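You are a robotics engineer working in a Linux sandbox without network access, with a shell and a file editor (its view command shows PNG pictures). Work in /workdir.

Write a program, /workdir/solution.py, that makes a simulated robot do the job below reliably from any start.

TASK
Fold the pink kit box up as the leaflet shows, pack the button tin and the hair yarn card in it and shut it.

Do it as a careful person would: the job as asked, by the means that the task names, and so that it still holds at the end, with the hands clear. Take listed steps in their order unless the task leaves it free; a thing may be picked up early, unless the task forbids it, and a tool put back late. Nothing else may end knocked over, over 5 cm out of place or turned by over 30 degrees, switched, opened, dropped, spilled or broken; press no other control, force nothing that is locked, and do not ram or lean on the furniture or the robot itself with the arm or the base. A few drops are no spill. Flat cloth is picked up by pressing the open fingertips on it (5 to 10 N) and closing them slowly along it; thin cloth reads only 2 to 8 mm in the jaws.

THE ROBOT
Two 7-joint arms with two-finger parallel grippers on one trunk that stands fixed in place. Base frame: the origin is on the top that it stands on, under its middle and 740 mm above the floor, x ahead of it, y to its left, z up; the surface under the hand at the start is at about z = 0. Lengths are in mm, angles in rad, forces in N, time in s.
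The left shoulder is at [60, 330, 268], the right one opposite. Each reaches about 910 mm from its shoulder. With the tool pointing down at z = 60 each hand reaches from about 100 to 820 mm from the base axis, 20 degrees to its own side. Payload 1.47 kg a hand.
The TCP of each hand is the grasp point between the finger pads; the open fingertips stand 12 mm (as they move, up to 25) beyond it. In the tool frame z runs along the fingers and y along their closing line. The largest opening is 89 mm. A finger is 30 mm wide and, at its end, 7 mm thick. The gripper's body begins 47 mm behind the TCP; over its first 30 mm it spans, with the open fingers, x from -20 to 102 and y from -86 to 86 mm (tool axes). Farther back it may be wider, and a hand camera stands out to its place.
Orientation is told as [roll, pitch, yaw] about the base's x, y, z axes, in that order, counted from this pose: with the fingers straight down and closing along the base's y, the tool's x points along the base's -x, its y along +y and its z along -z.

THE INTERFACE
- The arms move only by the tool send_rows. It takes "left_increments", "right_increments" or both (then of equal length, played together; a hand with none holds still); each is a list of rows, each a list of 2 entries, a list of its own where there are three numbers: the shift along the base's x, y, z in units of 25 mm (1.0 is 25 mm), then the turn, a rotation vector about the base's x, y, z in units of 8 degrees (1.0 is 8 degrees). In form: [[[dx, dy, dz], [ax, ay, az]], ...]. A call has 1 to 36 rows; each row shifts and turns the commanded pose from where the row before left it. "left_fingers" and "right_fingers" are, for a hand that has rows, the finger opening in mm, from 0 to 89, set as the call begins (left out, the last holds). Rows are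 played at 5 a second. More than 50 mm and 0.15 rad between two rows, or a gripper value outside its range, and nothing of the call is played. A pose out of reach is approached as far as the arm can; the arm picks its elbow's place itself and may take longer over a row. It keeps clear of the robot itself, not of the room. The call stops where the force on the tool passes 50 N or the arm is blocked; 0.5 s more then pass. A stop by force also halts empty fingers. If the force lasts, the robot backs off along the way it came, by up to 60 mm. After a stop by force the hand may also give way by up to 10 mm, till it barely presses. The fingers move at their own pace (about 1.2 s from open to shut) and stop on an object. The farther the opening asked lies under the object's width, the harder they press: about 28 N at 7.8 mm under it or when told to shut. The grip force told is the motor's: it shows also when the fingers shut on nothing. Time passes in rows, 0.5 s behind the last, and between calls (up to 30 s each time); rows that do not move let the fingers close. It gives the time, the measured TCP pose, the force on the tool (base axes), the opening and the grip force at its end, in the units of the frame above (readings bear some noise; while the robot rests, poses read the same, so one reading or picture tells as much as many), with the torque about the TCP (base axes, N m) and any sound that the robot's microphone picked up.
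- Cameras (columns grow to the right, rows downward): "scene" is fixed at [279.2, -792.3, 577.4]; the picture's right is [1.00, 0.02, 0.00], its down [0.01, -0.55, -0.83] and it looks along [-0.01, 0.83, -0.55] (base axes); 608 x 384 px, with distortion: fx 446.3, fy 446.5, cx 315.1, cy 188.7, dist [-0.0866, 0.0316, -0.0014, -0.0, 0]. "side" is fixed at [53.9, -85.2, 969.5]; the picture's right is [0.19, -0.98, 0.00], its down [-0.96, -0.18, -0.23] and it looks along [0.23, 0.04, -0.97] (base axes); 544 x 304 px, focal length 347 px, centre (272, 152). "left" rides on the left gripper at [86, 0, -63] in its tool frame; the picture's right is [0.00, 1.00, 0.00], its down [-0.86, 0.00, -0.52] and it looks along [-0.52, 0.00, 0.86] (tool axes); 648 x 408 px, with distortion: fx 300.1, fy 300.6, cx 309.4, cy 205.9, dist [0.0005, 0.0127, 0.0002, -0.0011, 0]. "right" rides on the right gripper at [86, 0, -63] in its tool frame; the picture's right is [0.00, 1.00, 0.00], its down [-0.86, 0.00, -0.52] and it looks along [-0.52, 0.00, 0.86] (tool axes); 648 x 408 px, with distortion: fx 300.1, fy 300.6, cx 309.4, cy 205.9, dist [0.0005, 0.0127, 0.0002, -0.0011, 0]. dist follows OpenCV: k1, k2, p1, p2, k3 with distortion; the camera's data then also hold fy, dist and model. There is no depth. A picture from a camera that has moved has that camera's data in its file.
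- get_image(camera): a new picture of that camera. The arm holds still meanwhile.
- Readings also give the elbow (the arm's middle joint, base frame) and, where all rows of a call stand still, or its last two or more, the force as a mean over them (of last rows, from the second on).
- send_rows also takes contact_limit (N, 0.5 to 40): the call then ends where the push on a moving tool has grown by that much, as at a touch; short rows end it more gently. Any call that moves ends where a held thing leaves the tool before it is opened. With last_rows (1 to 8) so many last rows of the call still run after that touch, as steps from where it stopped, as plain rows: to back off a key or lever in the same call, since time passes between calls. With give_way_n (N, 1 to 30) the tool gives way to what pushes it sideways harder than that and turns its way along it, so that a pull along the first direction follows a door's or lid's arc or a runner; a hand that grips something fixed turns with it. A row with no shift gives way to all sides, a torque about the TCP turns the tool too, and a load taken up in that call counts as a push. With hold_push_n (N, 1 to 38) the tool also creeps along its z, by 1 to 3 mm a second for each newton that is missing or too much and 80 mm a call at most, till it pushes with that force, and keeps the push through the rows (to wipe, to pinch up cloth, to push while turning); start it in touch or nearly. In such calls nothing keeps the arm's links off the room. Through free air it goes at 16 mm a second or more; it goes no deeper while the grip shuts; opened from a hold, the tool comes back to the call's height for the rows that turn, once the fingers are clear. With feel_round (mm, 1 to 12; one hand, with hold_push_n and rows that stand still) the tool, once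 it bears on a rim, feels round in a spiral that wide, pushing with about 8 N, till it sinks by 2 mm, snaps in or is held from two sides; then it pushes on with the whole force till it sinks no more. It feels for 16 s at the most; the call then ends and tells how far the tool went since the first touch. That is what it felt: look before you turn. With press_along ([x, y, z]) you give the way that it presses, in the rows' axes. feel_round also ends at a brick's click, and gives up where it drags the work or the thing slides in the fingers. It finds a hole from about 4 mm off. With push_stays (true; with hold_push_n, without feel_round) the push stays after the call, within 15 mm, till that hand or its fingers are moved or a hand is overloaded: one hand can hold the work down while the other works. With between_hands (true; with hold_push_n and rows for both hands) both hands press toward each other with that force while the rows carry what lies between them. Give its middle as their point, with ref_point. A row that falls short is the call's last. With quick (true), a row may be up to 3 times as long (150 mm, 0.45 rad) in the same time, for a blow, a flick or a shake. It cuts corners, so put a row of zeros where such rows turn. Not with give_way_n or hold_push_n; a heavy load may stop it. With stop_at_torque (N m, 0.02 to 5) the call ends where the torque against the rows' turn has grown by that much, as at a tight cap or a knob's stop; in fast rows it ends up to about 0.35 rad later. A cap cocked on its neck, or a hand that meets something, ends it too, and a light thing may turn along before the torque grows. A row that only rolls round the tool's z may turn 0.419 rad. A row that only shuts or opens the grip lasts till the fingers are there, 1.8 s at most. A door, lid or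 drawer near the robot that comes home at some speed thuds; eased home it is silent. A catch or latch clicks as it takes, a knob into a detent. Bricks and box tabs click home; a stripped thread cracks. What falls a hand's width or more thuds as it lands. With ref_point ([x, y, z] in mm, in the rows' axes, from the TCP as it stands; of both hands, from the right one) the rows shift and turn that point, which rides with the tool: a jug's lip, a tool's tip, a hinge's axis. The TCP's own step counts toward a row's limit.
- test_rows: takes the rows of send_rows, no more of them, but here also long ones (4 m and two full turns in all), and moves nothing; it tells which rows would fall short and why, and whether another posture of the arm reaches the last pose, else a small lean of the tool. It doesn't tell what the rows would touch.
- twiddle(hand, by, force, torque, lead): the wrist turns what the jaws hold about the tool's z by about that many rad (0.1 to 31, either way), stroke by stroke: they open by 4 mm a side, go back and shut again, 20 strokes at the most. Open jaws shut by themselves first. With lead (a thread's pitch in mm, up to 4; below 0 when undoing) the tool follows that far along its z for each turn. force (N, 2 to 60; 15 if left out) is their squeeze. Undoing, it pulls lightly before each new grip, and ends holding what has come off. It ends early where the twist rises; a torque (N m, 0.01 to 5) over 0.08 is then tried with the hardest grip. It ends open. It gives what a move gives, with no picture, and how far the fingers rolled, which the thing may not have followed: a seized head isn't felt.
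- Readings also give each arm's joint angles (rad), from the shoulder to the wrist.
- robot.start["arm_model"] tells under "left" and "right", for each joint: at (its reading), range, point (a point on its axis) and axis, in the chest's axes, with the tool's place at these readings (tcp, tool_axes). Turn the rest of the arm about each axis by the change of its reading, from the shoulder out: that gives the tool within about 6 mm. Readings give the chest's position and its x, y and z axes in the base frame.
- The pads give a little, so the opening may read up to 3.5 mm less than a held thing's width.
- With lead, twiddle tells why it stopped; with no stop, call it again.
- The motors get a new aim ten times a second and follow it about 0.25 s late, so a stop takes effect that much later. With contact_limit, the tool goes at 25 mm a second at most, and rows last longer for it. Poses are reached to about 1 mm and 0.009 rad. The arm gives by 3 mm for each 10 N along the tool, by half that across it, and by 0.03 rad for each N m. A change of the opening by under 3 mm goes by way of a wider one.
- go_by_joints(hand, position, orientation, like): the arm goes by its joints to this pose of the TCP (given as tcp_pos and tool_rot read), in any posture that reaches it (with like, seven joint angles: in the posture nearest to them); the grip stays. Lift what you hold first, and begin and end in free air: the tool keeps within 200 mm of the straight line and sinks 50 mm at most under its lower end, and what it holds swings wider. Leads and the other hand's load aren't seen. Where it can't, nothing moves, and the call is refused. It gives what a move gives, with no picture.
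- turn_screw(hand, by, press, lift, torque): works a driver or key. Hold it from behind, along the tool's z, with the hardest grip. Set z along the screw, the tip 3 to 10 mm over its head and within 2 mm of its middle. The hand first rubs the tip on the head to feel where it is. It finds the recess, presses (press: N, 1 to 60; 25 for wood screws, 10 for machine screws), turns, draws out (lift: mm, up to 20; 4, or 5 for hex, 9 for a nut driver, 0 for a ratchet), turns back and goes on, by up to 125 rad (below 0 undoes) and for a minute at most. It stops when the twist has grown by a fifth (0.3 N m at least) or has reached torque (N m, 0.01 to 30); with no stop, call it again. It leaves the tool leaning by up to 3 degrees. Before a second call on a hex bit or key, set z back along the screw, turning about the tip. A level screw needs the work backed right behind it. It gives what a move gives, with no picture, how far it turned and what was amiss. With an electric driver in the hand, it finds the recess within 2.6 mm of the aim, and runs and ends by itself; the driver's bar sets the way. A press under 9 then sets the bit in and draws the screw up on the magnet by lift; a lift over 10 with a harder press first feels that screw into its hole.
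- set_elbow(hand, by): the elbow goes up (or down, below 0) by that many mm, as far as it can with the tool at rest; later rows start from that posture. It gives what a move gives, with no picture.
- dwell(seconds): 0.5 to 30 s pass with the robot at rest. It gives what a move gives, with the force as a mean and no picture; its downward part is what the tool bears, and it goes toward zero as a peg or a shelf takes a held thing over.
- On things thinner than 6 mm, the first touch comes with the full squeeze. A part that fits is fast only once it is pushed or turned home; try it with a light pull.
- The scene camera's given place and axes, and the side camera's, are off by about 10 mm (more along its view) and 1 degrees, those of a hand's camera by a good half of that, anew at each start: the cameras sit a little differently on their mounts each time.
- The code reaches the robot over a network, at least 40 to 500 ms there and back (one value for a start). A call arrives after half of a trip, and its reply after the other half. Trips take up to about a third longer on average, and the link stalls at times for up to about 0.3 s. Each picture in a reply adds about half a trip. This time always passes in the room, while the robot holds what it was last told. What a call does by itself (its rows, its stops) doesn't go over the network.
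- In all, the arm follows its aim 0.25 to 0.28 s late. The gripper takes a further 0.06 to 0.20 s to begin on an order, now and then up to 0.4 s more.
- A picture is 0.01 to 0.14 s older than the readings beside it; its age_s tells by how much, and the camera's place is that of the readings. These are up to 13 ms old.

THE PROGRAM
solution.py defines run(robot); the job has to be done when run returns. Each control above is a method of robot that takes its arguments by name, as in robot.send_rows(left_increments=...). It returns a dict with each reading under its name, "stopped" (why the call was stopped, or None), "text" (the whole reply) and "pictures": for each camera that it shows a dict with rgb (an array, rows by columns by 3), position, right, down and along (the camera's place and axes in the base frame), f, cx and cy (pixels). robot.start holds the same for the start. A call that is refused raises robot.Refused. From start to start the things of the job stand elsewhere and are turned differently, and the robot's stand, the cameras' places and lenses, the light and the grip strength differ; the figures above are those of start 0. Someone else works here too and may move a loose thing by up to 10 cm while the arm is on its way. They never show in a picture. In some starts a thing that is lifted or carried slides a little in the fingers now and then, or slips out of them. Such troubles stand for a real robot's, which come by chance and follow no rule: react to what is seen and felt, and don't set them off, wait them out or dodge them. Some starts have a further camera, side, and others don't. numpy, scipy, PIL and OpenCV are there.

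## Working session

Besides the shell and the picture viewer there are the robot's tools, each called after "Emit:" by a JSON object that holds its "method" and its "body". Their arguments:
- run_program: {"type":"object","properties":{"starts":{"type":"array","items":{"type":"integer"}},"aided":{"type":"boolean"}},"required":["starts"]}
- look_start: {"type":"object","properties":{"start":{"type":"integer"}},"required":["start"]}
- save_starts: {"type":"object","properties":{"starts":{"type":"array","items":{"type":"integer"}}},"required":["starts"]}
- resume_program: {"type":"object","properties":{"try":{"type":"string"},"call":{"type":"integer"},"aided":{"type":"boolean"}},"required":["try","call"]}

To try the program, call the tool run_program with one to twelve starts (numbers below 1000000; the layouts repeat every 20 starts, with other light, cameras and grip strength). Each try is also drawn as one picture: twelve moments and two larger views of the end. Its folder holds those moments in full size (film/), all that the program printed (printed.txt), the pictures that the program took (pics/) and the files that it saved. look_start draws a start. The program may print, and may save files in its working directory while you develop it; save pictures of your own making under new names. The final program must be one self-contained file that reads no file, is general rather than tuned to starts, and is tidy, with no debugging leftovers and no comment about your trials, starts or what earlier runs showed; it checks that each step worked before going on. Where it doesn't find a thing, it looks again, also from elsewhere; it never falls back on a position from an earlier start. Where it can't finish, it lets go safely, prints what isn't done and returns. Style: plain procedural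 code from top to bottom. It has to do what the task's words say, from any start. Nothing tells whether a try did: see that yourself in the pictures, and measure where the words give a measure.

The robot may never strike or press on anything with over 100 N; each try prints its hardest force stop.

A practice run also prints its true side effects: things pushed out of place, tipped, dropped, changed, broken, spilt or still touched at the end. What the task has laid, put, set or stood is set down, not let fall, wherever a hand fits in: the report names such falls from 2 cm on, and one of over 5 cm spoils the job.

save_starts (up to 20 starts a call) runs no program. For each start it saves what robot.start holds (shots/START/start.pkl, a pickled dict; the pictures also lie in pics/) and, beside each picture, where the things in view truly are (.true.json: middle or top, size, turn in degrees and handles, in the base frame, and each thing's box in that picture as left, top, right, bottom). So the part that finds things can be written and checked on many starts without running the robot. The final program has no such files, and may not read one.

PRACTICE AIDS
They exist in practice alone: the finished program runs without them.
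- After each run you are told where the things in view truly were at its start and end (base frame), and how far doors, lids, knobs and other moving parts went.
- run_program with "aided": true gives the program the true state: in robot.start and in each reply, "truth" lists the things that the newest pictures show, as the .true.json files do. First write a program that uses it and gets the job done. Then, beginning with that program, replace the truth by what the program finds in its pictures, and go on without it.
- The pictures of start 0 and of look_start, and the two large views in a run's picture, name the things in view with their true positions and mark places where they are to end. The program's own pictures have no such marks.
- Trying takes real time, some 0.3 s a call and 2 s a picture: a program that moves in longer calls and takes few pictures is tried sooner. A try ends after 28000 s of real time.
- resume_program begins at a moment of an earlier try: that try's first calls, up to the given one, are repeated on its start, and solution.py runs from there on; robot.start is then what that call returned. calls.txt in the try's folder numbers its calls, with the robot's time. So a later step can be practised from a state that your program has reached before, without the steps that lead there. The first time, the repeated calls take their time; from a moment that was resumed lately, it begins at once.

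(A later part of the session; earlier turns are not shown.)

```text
start 34: the program ran to its end; ended at 1259 s after 648 calls; force stops 0; side effects: none; picture: runs/052_start34/film.png
truly, at the start (base frame, mm): pink kit box middle [292.0, -157.0, 2.0], turned 146.0 degrees; button tin middle [453.0, 79.0, 10.0], turned 11.0 degrees; pink kit box inside top [291.0, -158.0, 3.0], turned 146.0 degrees; hair yarn card middle [538.0, -70.0, 10.0], turned -67.0 degrees; thumb nut middle [440.0, 184.0, 8.0], turned -99.0 degrees; pink kit box inner wall middle [378.0, -29.0, 2.0], turned to 0.0 degrees (shut 90.0, open 0.0); white mast rod middle [499.0, 266.0, 53.0], turned -99.0 degrees; pink kit box wall top middle [363.0, -51.0, 2.0], turned to -0.0 degrees (shut 90.0, open 0.0); thick mast rod middle [445.0, 275.0, 54.0], turned -99.0 degrees; kit box leaflet middle [678.0, -223.0, 133.0], turned -99.0 degrees; pink kit box front wall middle [348.0, -74.0, 2.0], turned to -0.0 degrees (shut 90.0, open 0.0); pink kit box left back ear middle [319.0, -295.0, 2.0], turned to 0.0 degrees (shut 90.0, open 0.0); thread guide ring middle [315.0, 189.0, 6.0], turned -99.0 degrees; spool pin middle [390.0, 283.0, 40.0], turned -99.0 degrees; pink kit box left side middle [375.0, -213.0, 2.0], turned to -0.0 degrees (shut 90.0, open 0.0); pink kit box left front ear middle [432.0, -128.0, 2.0], turned to -0.0 degrees (shut 90.0, open 0.0)
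truly, at the end (base frame, mm): pink kit box middle [339.0, -35.0, 2.0], turned -171.0 degrees; button tin middle [309.0, -42.0, 13.0], turned 21.0 degrees; pink kit box inside top [339.0, -37.0, 3.0], turned -171.0 degrees; hair yarn card middle [361.0, -34.0, 13.0], turned -81.0 degrees; thick mast rod middle [445.0, 275.0, 54.0], turned -99.0 degrees; white mast rod middle [499.0, 266.0, 53.0], turned -99.0 degrees; thumb nut middle [440.0, 184.0, 8.0], turned -99.0 degrees; pin block middle [400.0, 282.0, 10.0], turned -99.0 degrees; thread guide ring middle [315.0, 189.0, 6.0], turned -99.0 degrees; pink kit box left front ear middle [374.0, 45.0, 25.0], turned to 89.6 degrees (shut 90.0, open 0.0); pink kit box wall top middle [327.0, 37.0, 50.0], turned to 74.4 degrees (shut 90.0, open 0.0); thread stand base middle [395.0, 439.0, 14.0], turned -99.0 degrees; kit box leaflet middle [678.0, -223.0, 133.0], turned -99.0 degrees; pink kit box front wall middle [327.0, 40.0, 25.0], turned to 89.6 degrees (shut 90.0, open 0.0); pink kit box inner wall middle [328.0, 34.0, 27.0], turned to 104.4 degrees (shut 90.0, open 0.0); pink kit box lid flap middle [328.0, 29.0, 29.0], turned to 86.7 degrees (shut 90.0, open 0.0)
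truly, parts that move: pink kit box inner wall turns from 90 (shut) to 0 (open) degrees: 0 at the start, 0 to 126.4 on the way, 104.4 at the end; pink kit box wall top turns from 90 (shut) to 0 (open) degrees: -0 at the start, -1 to 81.5 on the way, 74.4 at the end; pink kit box front wall turns from 90 (shut) to 0 (open) degrees: -0 at the start, -0.1 to 90.6 on the way, 89.6 at the end; pink kit box left back ear turns from 90 (shut) to 0 (open) degrees: 0 at the start, -73.9 to 160.7 on the way, 89.4 at the end; pink kit box left side turns from 90 (shut) to 0 (open) degrees: -0 at the start, -0 to 159.3 on the way, 89.4 at the end; pink kit box left front ear turns from 90 (shut) to 0 (open) degrees: -0 at the start, -73.9 to 157.7 on the way, 89.6 at the end; pink kit box left lid wing turns from 90 (shut) to 0 (open) degrees: 0 at the start, 0 to 153.7 on the way, 87.7 at the end; pink kit box right front ear turns from 90 (shut) to 0 (open) degrees: -0 at the start, -72.6 to 160.1 on the way, 89.6 at the end
The box is folded, packed and shut.

start 38: the program ran to its end; ended at 525 s after 271 calls; force stops 0; side effects: none; picture: runs/052_start38/film.png
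truly, at the start (base frame, mm): pink kit box middle [198.0, -48.0, 2.0], turned -170.0 degrees; button tin middle [446.0, 59.0, 10.0], turned -86.0 degrees; pink kit box inside top [199.0, -49.0, 3.0], turned -170.0 degrees; hair yarn card middle [427.0, -160.0, 10.0], turned -66.0 degrees; kit box leaflet middle [607.0, -152.0, 133.0], turned -99.0 degrees; pink kit box left lid wing middle [320.0, -228.0, 2.0], turned to 0.0 degrees (shut 90.0, open 0.0); white mast rod middle [428.0, 337.0, 53.0], turned -99.0 degrees; thumb nut middle [370.0, 255.0, 8.0], turned -99.0 degrees; pink kit box left back ear middle [313.0, -129.0, 2.0], turned to 0.0 degrees (shut 90.0, open 0.0); pink kit box lid flap middle [246.0, -329.0, 2.0], turned to 0.0 degrees (shut 90.0, open 0.0); pink kit box lid middle [231.0, -240.0, 2.0], turned to 0.0 degrees (shut 90.0, open 0.0); thick mast rod middle [374.0, 345.0, 54.0], turned -99.0 degrees; pink kit box left front ear middle [280.0, 70.0, 2.0], turned to -0.0 degrees (shut 90.0, open 0.0); pink kit box left side middle [297.0, -31.0, 2.0], turned to -0.0 degrees (shut 90.0, open 0.0); pink kit box back wall middle [215.0, -146.0, 2.0], turned to -0.0 degrees (shut 90.0, open 0.0); spool pin middle [320.0, 354.0, 40.0], turned -99.0 degrees
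truly, at the end (base frame, mm): pink kit box middle [310.0, -99.0, 2.0], turned -179.0 degrees; button tin middle [383.0, 168.0, 10.0], turned -85.0 degrees; pink kit box inside top [310.0, -101.0, 3.0], turned -179.0 degrees; hair yarn card middle [482.0, 151.0, 10.0], turned -180.0 degrees; white mast rod middle [428.0, 337.0, 53.0], turned -99.0 degrees; thick mast rod middle [374.0, 345.0, 54.0], turned -99.0 degrees; thumb nut middle [370.0, 255.0, 8.0], turned -99.0 degrees; spool pin middle [320.0, 354.0, 40.0], turned -99.0 degrees; pin block middle [329.0, 352.0, 10.0], turned -99.0 degrees; spool pin middle [275.0, 361.0, 40.0], turned -99.0 degrees; thread stand leaflet middle [683.0, 453.0, 133.0], turned -99.0 degrees; pink kit box left front ear middle [402.0, 0.0, 25.0], turned to -35.7 degrees (shut 90.0, open 0.0); pink kit box left lid wing middle [404.0, -295.0, 2.0], turned to 0.0 degrees (shut 90.0, open 0.0); thread guide ring middle [244.0, 260.0, 6.0], turned -99.0 degrees; kit box leaflet middle [607.0, -152.0, 133.0], turned -99.0 degrees; spool pin middle [231.0, 368.0, 40.0], turned -99.0 degrees
truly, parts that move: pink kit box left lid wing turns from 90 (shut) to 0 (open) degrees: 0 at the start, 0 to 0 on the way, 0 at the end; pink kit box left back ear turns from 90 (shut) to 0 (open) degrees: 0 at the start, -73 to 0 on the way, -35.8 at the end; pink kit box lid flap turns from 90 (shut) to 0 (open) degrees: 0 at the start, 0 to 0 on the way, 0 at the end; pink kit box lid turns from 90 (shut) to 0 (open) degrees: 0 at the start, -0.2 to 0 on the way, -0 at the end; pink kit box left front ear turns from 90 (shut) to 0 (open) degrees: -0 at the start, -73 to -0 on the way, -35.7 at the end; pink kit box left side turns from 90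 (shut) to 0 (open) degrees: -0 at the start, -0 to 159 on the way, 88.3 at the end; pink kit box back wall turns from 90 (shut) to 0 (open) degrees: -0 at the start, -0 to 0.2 on the way, 0 at the end; pink kit box front wall turns from 90 (shut) to 0 (open) degrees: -0 at the start, -0 to 0.2 on the way, 0.1 at the end
Setback: the left hand was stopped: stopped in row 4 (left hand): the force on the tool changed by as much as was asked; the commanded pose now lies on the row's line, as far along as the tool got
Setback: the left hand was stopped: stopped in row 5 (left hand): the force on the tool changed by as much as was asked; the commanded pose now lies on the row's line, as far along as the tool got
Setback: the left hand was stopped: stopped in row 4 (left hand): the force on the tool changed by as much as was asked; the commanded pose now lies on the row's line, as far along as the tool got
Setback: the left hand was stopped: stopped in row 4 (left hand): the force on the tool changed by as much as was asked; the commanded pose now lies on the row's line, as far along as the tool got
Setback: the left hand was stopped: stopped in row 5 (left hand): the force on the tool changed by as much as was asked; the commanded pose now lies on the row's line, as far along as the tool got
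Stopped: the near side does not stay up. Not done: fold the sides, fold the ears, lock the front wall, fold the wings and the flap, raise the back wall, pack the tin and the yarn card, shut the lid.
```

```bash
cd /workdir; ls; ls dev runs | head -100; wc -l dev/*.py
```

```text
__pycache__
dev
ed.py
last.sh
layouts.py
mk.sh
montage.py
off.py
old
pics
place.py
rect.py
reg.py
runs
shots
show.py
solution.py
start0
v
dev:
c1.py
dbg.py
e1.py
e2.py
e3.py
e4.py
e5.py
e6.py
e7.py
e8.py
fold.py
job.py
lib.py
look.py
m1.py
m2.py
m3.py
m4.py
m5.py
m6.py
see.py

runs:
002_start0
003_start8
004_start8
005_start8
006_start8
007_start8
008_start8
009_start8
010_start8
011_start8
012_start7
013_start7
014_start7
015_start7
016_start7
017_start7
018_start7
019_start7
020_start7
021_start7
022_start7
023_start7
024_start7
025_start7
026_start7
027_start7
028_start7
029_start7
030_start7
031_start7
032_start7
033_start7
034_start7
035_start7
036_start7
037_start0
037_start10
037_start3
037_start4
037_start6
037_start9
038_start7
039_start7
040_start7
041_start0
041_start6
041_start7
042_start0
043_start0
043_start3
043_start7
044_start7
045_start7
046_start7
047_start7
048_start7
049_start7
050_start0
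050_start1
050_start10
050_start13
050_start14
050_start2
050_start3
050_start4
050_start5
050_start6
050_start8
050_start9
051_start1
051_start11
051_start12
051_start15
051_start16
051_start17
051_start18
   17 dev/c1.py
  209 dev/dbg.py
   29 dev/e1.py
   38 dev/e2.py
   23 dev/e3.py
   23 dev/e4.py
   32 dev/e5.py
   27 dev/e6.py
   20 dev/e7.py
   28 dev/e8.py
  213 dev/fold.py
  604 dev/job.py
  206 dev/lib.py
  112 dev/look.py
   34 dev/m1.py
    9 dev/m2.py
    9 dev/m3.py
   28 dev/m4.py
   24 dev/m5.py
   41 dev/m6.py
  227 dev/see.py
 1953 total
```

```bash
cd /workdir; cat dev/job.py
```

```text
# ---------------------------------------------------------------- Holding the box and moving it

# Places of the box at which both arms can work on it in easy postures.
TRAY_PLACE, FLAP_PLACE, PACK_PLACE = vec(294, -103, 0), vec(240, -5, 30), vec(335, -35, 10)
FAR_WING_PLACE, NEAR_WING_PLACE = vec(266, 20, 0), vec(292, 15, 0)


def bear_down(hand, newtons):
    """Presses down on what is just under the fingertips, and keeps pressing while the other hand works."""
    go(hand, shifted(measured(hand), -16 * UP), step=4, contact_limit=5, may_stop=True)
    nudge(hand, -UP * 0.25 * max(0.0, newtons - 4 - force(hand)[2]))
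    press(hand, 0.8 * newtons)
    move(hand, S["aim"][hand], rest=3, hold_push_n=newtons, push_stays=True, press_along=[0, 0, -1])
    if force(hand)[2] < 0.5 * newtons:
        raise Setback("the box is not held down")
    S["holder"], S["held at"] = hand, tip(hand)


def hold(hand, point, facing, lean, newtons=30):
    """Pins the card to the table with shut fingers."""
    go_home(other(hand))
    pose = at((*point, 12), heading(facing, hand), lean)
    hover(hand, pose, 70)
    lower(hand, pose)
    bear_down(hand, newtons)


def follow():
    """The box goes along with the holding finger where that gives way."""
    S["box"] = S["box"] + rz(S["box"][2]) @ ((tip(S["holder"]) - S["held at"]) * (1, 1, 0))


def attempt(action, *args):
    """Makes one attempt at an action, and takes the hands off the box whether it worked or not."""
    S["holder"] = "left"
    try:
        worked = action(*args) is not False
    except (Setback, S["robot"].Refused) as setback:
        print("Setback:", setback)
        worked = False
    for hand in (other(S["holder"]), S["holder"]):
        if 1 < width(hand) < 30:
            grip(hand, 45)
        rise(hand, 90)
        if "right" in (hand, S["holder"]):
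            go_home(hand)
    return worked


def slide_box(target):
    """Slides the box over the table: by its front wall once that is locked, till then by its far side."""
    hand, point, facing, thickness = ("left", (0, 73.3, 20), (1, 0), 10) if S["locked"] else ("right", (76.6, 0, 16), (0, 1), 3)
    yaw = heading(facing, hand)
    go_home(other(hand))
    hover(hand, at(point, yaw), opening=45)
    confirm(hand)
    hover(hand, at(point, yaw), 58, 45)
    lower(hand, at(point, yaw, opening=45))
    grip(hand, 7 if S["locked"] else 0)
    if abs(width(hand) - thickness) > 2.5:
        raise Setback("the wall is not in the fingers")
    go(hand, [at(point, yaw, opening=thickness, box=box) for box in np.linspace(S["box"], target, 5)], step=15, swing=4)
    S["box"] = target.copy()
    grip(hand, 45)


def bring_box(target):
    keep_clear()
    for _ in range(5):
        if np.linalg.norm((S["box"] - target) * (1, 1, 3)) < 16:
            return
        attempt(slide_box, target)
        inspect()
    raise Stuck("the box does not slide into reach")


# ---------------------------------------------------------------- Sides, wings and flap

def lift_edge(hand, hinge, out, angle, push=13.0):
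    """Lifts a flat panel by the friction of a fingertip pushed against its cut edge."""
    press(hand, 5)
    if tip(hand, HEEL)[2] > 2:
        raise Setback("the finger has come down on something")
    for _ in range(14):
        felt = force(hand)
        if felt @ out > push - 1.5:
            break
        sink = np.clip((3.5 - felt[2]) * 0.2 + max(tip(hand, HEEL)[2] - 0.1, 0), -0.5, 1.5)
        nudge(hand, -out * np.clip((push - felt @ out) * 0.45, 0.7, 2.5) - UP * sink)
    for _ in range(40):
        follow()
        arm = tip(hand, HEEL) - hinge
        now = np.arctan2(arm[2], arm @ out)
        if np.degrees(now) > angle:
            return
        radial = out * np.cos(now) + UP * np.sin(now)
        ahead = UP * np.cos(now + 0.07) - out * np.sin(now + 0.07)
        if force(hand) @ radial < 0.2 * push:
            break
        nudge(hand, 6 * ahead - radial * np.clip((push - force(hand) @ radial) * 0.3, -2, 2))
    raise Setback("the edge has slipped off the finger")


def bend_over(name, hand, hinge, length, angle, holding):
    """Lifts a panel a little, gets behind it, bends it well past upright and lets it spring back."""
    hinge, out = vec(*hinge, CARD / 2), vec(*PANELS[name][2], 0)
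    yaw = heading(out, hand)

    def pose(r, z, lean=0):
        return at(hinge + out * r + UP * (z - CARD / 2), yaw, out[:2] * lean, offset=HEEL)

    hold(other(hand), *holding)
    hover(hand, pose(length + 6, 0))
    confirm(hand)
    hover(hand, pose(length + 6, 0), 30)
    lower(hand, pose(length + 6, 5 if S["folds"].get(name, 0) < 14 else 7))
    if S["folds"].get(name, 0) < 14:
        lift_edge(hand, hinge, out, 48)
        go(hand, pose(length + 14, 0.85 * length), step=12, rest=1)
        follow()
        lower(hand, pose(length + 6, 7))
    radius = length - 8
    scoop = [pose(length * np.cos(a) + 1, 1.5 + length * np.sin(a) - lap) for a, lap in zip(np.radians([22, 35, 48, 62]), [12, 11, 10, 9])]
    go(hand, scoop + [pose(0, radius)], step=6, rest=1, contact_limit=15)
    for a in [*range(112, int(angle) - 12, 20), angle - 8, angle - 4, angle, angle]:
        follow()
        inward, z = polar((0, CARD / 2), radius, a, CARD / 2)
        go(hand, pose(-inward, z, 10), step=6, rest=2, contact_limit=15)
    S["folds"][name] = min(angle - 62, 90)
    S["folds"].update({ear: -36 for ear in EARS if PANELS[ear][0] == name})  # the flat panels push the ears outwards
    go(hand, [pose(-0.5 * radius, radius + 4, 10), pose(12, length + 18)], step=12)


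def fold_upright(name, place, hand, hinge, length, angle, least, holding):
    """Folds a panel till it stays upright by itself, bending it further over each time that it falls short."""
    for _ in range(5):
        bring_box(S["box"] if place is None else place)
        attempt(bend_over, name, hand, hinge, length, angle, holding)
        inspect(name, over=(0, max(hinge[1], -200)))
        if S["folds"][name] >= least:
            return
        if S["folds"][name] > least - 15:
            angle = min(angle + least + 2 - S["folds"][name], 169)
    raise Stuck(f"the {name} does not stay up")


def fold_sides():
    fold_upright("far side", None, "right", (76.6, 0), 47.4, 158, 87, ((-55, 0), (0.35, 1), (0, 3)))
    fold_upright("near side", TRAY_PLACE, "left", (-76.6, 0), 47.4, 158, 87, ((40, 0), (1, 0), (8, -25)))


def fold_wings_and_flap():
    fold_upright("far wing", FAR_WING_PLACE, "right", (71.9, -208), 38.4, 154, 88, ((-38, -208), (-1, 0), (-8, 25)))
    fold_upright("near wing", NEAR_WING_PLACE, "left", (-71.9, -208), 38.4, 154, 88, ((38, -208), (1, 0), (8, -25)))
    fold_upright("flap", FLAP_PLACE, "right", (0, -266.7), 37.8, 132, 58, ((0, -165), (-1, 0), (15, 18)))


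# ---------------------------------------------------------------- Ears

EARS = {"far front ear": (1, 1), "near front ear": (-1, 1), "far back ear": (1, -1), "near back ear": (-1, -1)}


def bend_ear(hand, name, angle):
    """Sweeps an ear inwards from outside the box and bends it well past square."""
    sx, sy = EARS[name]
    yaw, a = heading((-1, 0), hand), np.radians(angle)

    def pose(inward, outward, z=14, lean=0):
        return at((sx * (76.6 - inward), sy * (73.3 + outward), z), yaw, (lean, 0))

    sweep = {"near front ear": [(-52, 30, 11, 12), (-36, 34, 11), (10, 36, 18), (35, 22, 21)],
             "near back ear": [(-60, 30, 14, 20), (-30, 36, 14, 18), (0, 36, 20, 16), (35, 22, 23, 10)],
             }.get(name, [(-50, 30, 11), (10, 36, 18), (35, 22, 21)])
    hover(hand, pose(*sweep[0]), 60)
    lower(hand, pose(*sweep[0]))
    for goal in sweep[1:] + [(46, -10), (44, -34), (36 * np.sin(a) + 19, 36 * np.cos(a) - 6)]:
        follow()
        go(hand, pose(*goal), step=5, rest=2, contact_limit=10)
    go(hand, [pose(52, -44), pose(52, -44, 75)], step=15)
    S["folds"][name] = 86


def square_side(hand, sx):
    """Pushes a side back upright; bending the ears over presses it outwards."""
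    yaw = heading((-1, 0), hand)

    def pose(x, z=30):
        return at((sx * (x + 15), -20, z), yaw)

    hover(hand, pose(100), 60)
    lower(hand, pose(100))
    follow()
    go(hand, pose(76), step=6, rest=2)
    go(hand, [pose(95), pose(95, 75)], step=15)


def bend_front_ears(names):
    hold("right", (0, -56), (-1, 0), (15, -20))
    hover("left", at((0, 130, 0), heading((-1, 0), "left")))
    confirm("left")
    for name in names:
        bend_ear("left", name, 159)


def bend_back_ears(names):
    hold("left", (0, 135), (-1, 0), (0, 10))
    hover("right", at((60, -100, 0), heading((-1, 0), "right")))
    confirm("right")
    for name, sx in (("far back ear", 1), ("near back ear", -1)):
        if name in names:
            bend_ear("right", name, 159)
        square_side("right", sx)


def open_ears():
    """Measures the sides and the ears, and tells which ears are not folded in yet."""
    inspect("far side", "near side", over=(10, 0))
    angles = {name: ear_angle(S["view"], name) for name in EARS}
    S["folds"].update({name: angle or 0 for name, angle in angles.items()})
    return [name for name in EARS if S["folds"][name] < 70]


def fold_ears():
    names = list(EARS)
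    for _ in range(4):
        bring_box(TRAY_PLACE)
        if any("front" in name for name in names):
            attempt(bend_front_ears, [name for name in names if "front" in name])
            inspect("far side", "near side", over=(10, 0))
        attempt(bend_back_ears, names)
        names = open_ears()
        if not names and min(S["folds"]["far side"], S["folds"]["near side"]) > 87:
            return
    raise Stuck("the ears do not stay folded in")


# ---------------------------------------------------------------- Front wall and inner wall

def raise_front_wall():
    """Lifts the front wall together with the inner wall, and bends it upright against the ears."""
    yaw = heading((0, 1), "left")

    def pose(y, z):
        return at((15, y, z), yaw, offset=HEEL)

    hover("left", pose(181, 0))
    confirm("left")
    hover("left", pose(181, 0), 30)
    lower("left", pose(181, 5))
    lift_edge("left", vec(0, 127, CARD / 2), vec(0, 1, 0), 56, 14)
    go("left", pose(188, 44), step=12, rest=1)
    follow()
    lower("left", pose(180, 5))
    for a, radius, lap in zip(np.radians([9, 18, 28, 40, 52, 65, 90, 105]), [95, 93, 92, 91, 90, 90, 90, 90], [12, 12, 12, 13, 16, 20, 27, 27]):
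        go("left", pose(76.7 + radius * np.cos(a), 1.5 + radius * np.sin(a) - lap), step=6, rest=1)
    go("left", pose(125, 75), step=15)


def roll_inner_wall():
    """One finger backs the front wall while the other rolls the inner wall over the ears and down inside."""
    yaw = heading((1, 0), "left")

    def pose(y, z, lean, opening):
        return at((36, y, z), yaw, (18, lean), opening, (0, -opening / 2))

    go("left", [at((20, 190, 80), heading((0, 1), "left")), pose(190, 60, 33, 50)], opening=50)
    follow()
    go("left", [pose(180, 38, 33, 50), pose(80, 38, 33, 50), pose(80, 23, 33, 50)], step=6, rest=1)
    for opening, z, lean in ((45, 19, 30), (39, 17, 24), (33, 17, 19), (27, 17, 14), (21, 17, 9), (16, 16, 4), (12, 15, 0)):
        for _ in range(2):
            if go("left", pose(79.5, z, lean, opening), opening=opening, step=6, rest=1, may_stop=True):
                break
    rise("right", 75)
    S["holder"] = "left"
    grip("left", 0)
    grip("left", 7)
    if not 6 < width("left") < 13:
        raise Setback("the inner wall is not pinched against the front wall")


def press_tabs():
    """Presses the rolled wall flat; tells how many of its tabs have clicked into their slots."""
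    S["box"] = S["box"] + rz(S["box"][2]) @ (0, tip("left")[1] - 73.3, 0)
    yaw = heading((0, 1), "right")
    way = [((-90, -30, 100), heading((-1, 0), "right")), ((-90, -30, 100), yaw), ((-60, 71, 75), yaw), ((-45, 71, 62), yaw), ((-45, 71, 58), yaw)]
    go("right", [at(point, facing, (-18, 0)) for point, facing in way], step=20)
    clicks = 0
    for _ in range(16):
        nudge("right", -2.5 * UP)
        clicks += S["last"]["text"].count("click")
        if force("right")[2] > 35:
            break
    nudge("right", 25 * UP)
    grip("left", 50)
    return clicks


def make_front_wall():
    hold("right", (0, -15), (-1, 0), (12, -12))
    if S["folds"].get("front wall", 0) < 25:
        raise_front_wall()
    roll_inner_wall()
    return press_tabs() >= 2


def lock_front_wall():
    for _ in range(4):
        bring_box(TRAY_PLACE)
        clicked = attempt(make_front_wall)
        if clicked:
            S["folds"].update({"front wall": 90, "wall top": 82, "inner wall": 97})
            inspect("front wall", over=(0, 0))
        else:
            inspect("front wall", "wall top", "inner wall", over=(0, 0))
        S["locked"] = clicked and S["folds"]["front wall"] > 84
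        if S["locked"]:
            return
    raise Stuck("the inner wall does not lock")


# ---------------------------------------------------------------- Back wall and lid

BACK_HINGE, LID_HINGE = (-76.7, 1.5), (-76.7, 48.5)


def hold_front(point, lean, newtons):
    """Holds the box down by the top of its front wall; the point is where the finger's inner corner goes."""
    yaw = heading((0, 1), "left")
    go_home("right")
    hover("left", at(point, yaw, lean, offset=HEEL), 130)
    confirm("left")
    hover("left", at(point, yaw, lean, offset=HEEL), 85)
    lower("left", at(point, yaw, lean, offset=HEEL))
    bear_down("left", newtons)


def behind_lid(y, z, lean=-30):
    return at((-15, y, z), heading((0, 1), "right"), (5, lean), offset=TOE)


def bend_back_wall():
    """Lifts the lid by its flap, gets behind it and bends the back wall upright; it springs back half open."""
    yaw, flap = heading((1, 0), "right"), S["folds"]["flap"]

    def pose(angle, opening):
        return at((-15, *polar(polar(BACK_HINGE, 190.5, angle), 16, angle + flap)), yaw, (-5, angle + flap - 90), opening)

    hold_front((33, 66, 62), (30, 10), 22)
    hover("right", pose(0, 40), opening=40)
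    confirm("right")
    hover("right", pose(0, 40), 48, 40)
    lower("right", pose(0, 40))
    grip("right", 0)
    if not 1 < width("right") < 6:
        raise Setback("the flap is not in the fingers")
    go("right", [pose(angle, 3) for angle in [*range(6, 55, 6), *range(48, 23, -6)]], step=15, swing=4)
    grip("right", 40)
    S["folds"]["back wall"] = 20
    rise("right", 150)
    go_home("right", behind_lid(0, 0)[3])
    follow()
    go("right", [behind_lid(-275, 150, -10), behind_lid(-275, 20), behind_lid(-250, 20)], opening=0, step=20)
    arc = ((14, 172), (24, 168), (35, 164), (50, 160), (65, 160), (80, 162), (88, 164), (96, 166))
    go("right", [behind_lid(*polar(BACK_HINGE, radius, angle, 1.5)) for angle, radius in arc], step=12, rest=2)
    go("right", [behind_lid(*polar(BACK_HINGE, 160, angle, 8)) for angle in (80, 65, 50, 35, 25)] + [behind_lid(-265, 70)], step=10)
    S["folds"]["back wall"] = 37


def raise_back_wall():
    for _ in range(3):
        bring_box(FLAP_PLACE)
        attempt(bend_back_wall)
        inspect("back wall")
        if S["folds"]["back wall"] > 28:
            return
    raise Stuck("the back wall does not come up")


def push_lid_down():
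    """Swings the lid over, tucks the flap in with one finger while the other holds the lid, and presses the lid home."""
    def on_lid(wall, lid, behind=1.5, radius=113):
        return behind_lid(*polar(polar(BACK_HINGE, 47, wall), radius, wall + lid, behind))

    def astride(lid, radius, tilt, opening=34):
        point = (-22, *polar(LID_HINGE, radius, 90 + lid, 1.5))
        return at(point, heading((-1, 0), "right"), (-3, lid - 90 + tilt), opening, (0, -opening / 2))

    def ease(pose, *stages):
        for stage in stages:
            follow()
            go("right", pose(*stage), step=8, rest=2)
            if np.linalg.norm(force("right")) > 8:
                raise Setback("the lid does not go down")

    hold_front((45, 71.5, 62), (25, 20), 22)
    go_home("right", behind_lid(0, 0)[3])
    wall, lid = S["folds"]["back wall"], min(S["folds"].get("lid", 0), 57)
    edge = polar(polar(BACK_HINGE, 47, wall), 143, wall + lid, 25)
    way_in = [behind_lid(edge[0], edge[1] + 70, -10), behind_lid(*edge, -15), on_lid(wall, lid, 25)]
    go("right", way_in, opening=0, step=20)
    go("right", [on_lid(angle, lid) for angle in np.linspace(wall, 90, 5)], step=12, rest=2)
    ease(on_lid, *[(90, angle) for angle in (8, 20, 32, 39, 42, 45, 48, 52, 57) if angle > lid])
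    ease(astride, (57, 124, 0, 0))
    grip("right", 34)
    ease(astride, (57, 123, 0), (57, 123, 40), (60, 109, 40), (68, 108, 40), (73, 108, 40), (77.5, 108, 40))
    ease(astride, (77.5, 124, 40), (79, 124, -5), (85, 124, -5), (89, 124, -5), (91.5, 124, -5))
    nudge("right", 21 * UP, step=1.5)
    S["folds"].update({"back wall": 87, "lid": 91, "flap": 89})


def shut_lid():
    for _ in range(4):
        bring_box(PACK_PLACE)
        attempt(push_lid_down)
        S["last"] = S["robot"].dwell(seconds=5)
        inspect("back wall", "lid", over=(-60, -40), aslant=True)
        if S["folds"]["back wall"] + S["folds"]["lid"] > 175:
            return
    raise Stuck("the lid does not stay shut")


# ---------------------------------------------------------------- The tin and the yarn card

BREADTH = {TIN: 49, YARN: 40}
RADIUS = {TIN: 25, YARN: 47}
IN_BOX = {YARN: ((22, -2), 90), TIN: ((-33, -2), 0)}  # where each lies, and the hand's yaw then

# The room that the box and the fingers round it need, before and after the front wall is locked.
LID_ROOM = [(150, -190), (150, -225), (25, -345)]
FLAT_ROOM, TRAY_ROOM = both([(35, 215), (145, 125), (162, 0)] + LID_ROOM), both([(85, 100), (85, -124)] + LID_ROOM)


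def hand_for(place):
    return "left" if np.linalg.norm(place[:2] - SHOULDER["left"]) < 630 else "right"


def grasp_yaw(yaw, hand):
    """Of the two yaws that lay the fingers along a line, the one that turns the camera towards the robot or inwards."""
    way = np.sign(MID_YAW[hand])
    return way * max((way * yaw + 22) % 180 - 22, -18)


def take(hand, name):
    """Picks a thing up across its breadth; gives the height of the fingertips over its underside."""
    place, opening = S["things"][name], BREADTH[name] + 26
    go_home(other(hand))
    for height in (120, 70):
        yaw = grasp_yaw(place[2], hand)
        hover(hand, at((*place[:2], 0), yaw, box=ORIGIN), height, opening)
        seen = spot(name, picture(hand), place)
        if seen is None or np.linalg.norm(seen[:2] - place[:2]) > 25:
            raise Setback(f"the {name} is not where it was seen")
        place = S["things"][name] = seen
    floor = CARD * in_tray(place)
    hover(hand, at((*place[:2], 0), yaw, box=ORIGIN), 55 if floor else 35, opening)
    lower(hand, at((*place[:2], 5 + floor), yaw, opening=BREADTH[name], box=ORIGIN))
    grip(hand, 0)
    if width(hand) < 12:
        raise Setback(f"the {name} is not in the fingers")
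    return tip(hand)[2] - floor


def set_down(name, point, yaw, clearance):
    """Carries a thing just over what is in the way and lowers it till it stands; takes it back if the place is not free."""
    hand = hand_for(S["things"][name])
    over_foot = take(hand, name)
    picked, held = measured(hand), width(hand)
    S["fallen"].add(name)
    for goal in (at((*point, over_foot), grasp_yaw(yaw, hand), opening=held, box=ORIGIN), picked):
        above, lifted = shifted(goal, clearance * UP), measured(hand)
        lifted[2] = above[2]
        corner = (lifted + above) / 2
        corner[:2] = (lifted[0], above[1]) if above[1] > lifted[1] else (above[0], lifted[1])  # round the raised lid
        go(hand, [lifted, corner, above], step=20, swing=6, rest=2, may_stop=True)
        if width(hand) > held - 6:
            go(hand, shifted(measured(hand), -UP * (clearance + 10)), step=4, contact_limit=4, may_stop=True)
        S["things"][name] = measured(hand)[[0, 1, 3]]
        if width(hand) < held - 6:
            raise Setback(f"the {name} has slipped out")
        if measured(hand)[2] < goal[2] + 15:
            break
    grip(hand, held + 14)
    S["fallen"].remove(name)


def in_tray(place):
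    return S["locked"] and (abs(to_box((*place[:2], 0))) < 75).all()


def gap_to(mask):
    """For each cell of the table, how far it is from the cells of a mask."""
    return cv2.distanceTransform((~mask).astype(np.uint8), cv2.DIST_L2, 5) * CELL


def work_area():
    """The cells of the table that the rest of the folding needs."""
    rims = [(TRAY_ROOM, box) for box in (S["box"], TRAY_PLACE, FAR_WING_PLACE, NEAR_WING_PLACE, FLAP_PLACE, PACK_PLACE)]
    if not S["locked"]:
        rims += [(FLAT_ROOM, box) for box in np.linspace(S["box"], TRAY_PLACE, 6)]
    needed = (TABLE[..., 1] < -70).astype(np.uint8)
    for rim, box in rims:
        corners = to_base([(*corner, 0) for corner in rim], box)
        cv2.fillPoly(needed, [np.round((corners[:, 1::-1] - TABLE[0, 0, ::-1]) / CELL).astype(np.int32)], 1)
    return needed > 0


def free_place(name, views):
    """A place for a thing, in reach, beside the work, and with room for the hand between all else that stands there."""
    work, place = work_area(), S["things"][name]
    gaps = {thing: np.linalg.norm(TABLE - where[:2], axis=2) - RADIUS[thing] for thing, where in S["things"].items()}
    bare = np.max([plan(view, view["wood"], 0) > 0.5 for view in views] + [gap < 20 for gap in gaps.values()], 0)
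    cluttered = cv2.morphologyEx((~bare & (gap_to(work) > 10)).astype(np.uint8), cv2.MORPH_OPEN, np.ones((3, 3))) > 0
    lacks = [RADIUS[name] + 28 - gap for gap in (gap_to(work), gaps[TIN if name == YARN else YARN])]
    lacks += [(105 - gap_to(cluttered)) / 2, np.linalg.norm(TABLE - SHOULDER[hand_for(place)], axis=2) - 680]
    cost = np.maximum(lacks, 0).sum(0) + gaps[name] / 50
    return TABLE[np.unravel_index(cost.argmin(), cost.shape)]


def put_aside(name):
    """Sets a thing down where the folding cannot reach it, if it lies in the way."""
    for _ in range(5):
        place = find(name)
        if np.linalg.norm(TABLE[work_area()] - place[:2], axis=1).min() > RADIUS[name] + 10:
            return
        attempt(set_down, name, free_place(name, [look_down(450, 90, 230), look_down(470, -100, 230)]), 0, 26)
    raise Stuck(f"there is no room to put the {name} aside")


def clear_table():
    find(TIN)
    for name in (YARN, TIN):
        put_aside(name)
    inspect()


def keep_clear():
    """Puts a thing aside again if the last look at the box shows that it has been moved."""
    for name, place in list(S["things"].items()):
        seen = spot(name, S["view"], place)
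        if seen is not None and not in_tray(seen) and np.linalg.norm(seen[:2] - place[:2]) > 20:
            S["things"][name] = seen
            put_aside(name)
            inspect()


def is_packed(name, place):
    """Whether a thing lies on the box's floor, clear of where the lid's wings and flap come down."""
    ends = [place[:2] + rz(place[2])[:2, :2] @ (x, y) for x in (-42, 42) for y in (-20, 20)] if name == YARN else [place[:2]]
    reach = abs(to_box([(*end, 0) for end in ends])[:, :2] - (0, -3)) + 25 * (name == TIN)
    return (reach < (68, 65)).all()


def pack(name):
    """Sets a thing down in the box; one that has fallen into it is taken up and set down properly."""
    point, yaw = IN_BOX[name]
    for tries in range(6):
        if is_packed(name, find(name)) and (name not in S["fallen"] or tries > 3):
            return
        attempt(set_down, name, to_base((*point, 0))[:2], S["box"][2] + yaw, 58)
        inspect()
    raise Stuck(f"the {name} is not in the box")


def pack_both():
    bring_box(PACK_PLACE)
    for name in (YARN, TIN, YARN):
        pack(name)


# ---------------------------------------------------------------- The job

STEPS = (
    ("find the blank", calibrate),
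    ("clear the table", clear_table),
    ("fold the sides", fold_sides),
    ("fold the ears", fold_ears),
    ("lock the front wall", lock_front_wall),
    ("fold the wings and the flap", fold_wings_and_flap),
    ("raise the back wall", raise_back_wall),
    ("pack the tin and the yarn card", pack_both),
    ("shut the lid", shut_lid),
)


def begin(robot):
    S.update(robot=robot, last=robot.start, box=vec(0, 0, 0), folds={}, things={}, fallen=set(), holder="left", locked=False)
    S["mount"] = {hand: np.zeros(6) for hand in HANDS}
    S["aim"] = {hand: measured(hand) for hand in HANDS}


def run(robot):
    begin(robot)
    for k, (_, step) in enumerate(STEPS):
        try:
            step()
        except (Setback, Stuck, robot.Refused) as trouble:
            print(f"Stopped: {trouble}. Not done: {', '.join(words for words, _ in STEPS[k:])}.")
            break
    else:
        print("The box is folded, packed and shut.")
    for hand in HANDS:
        go_home(hand)
```

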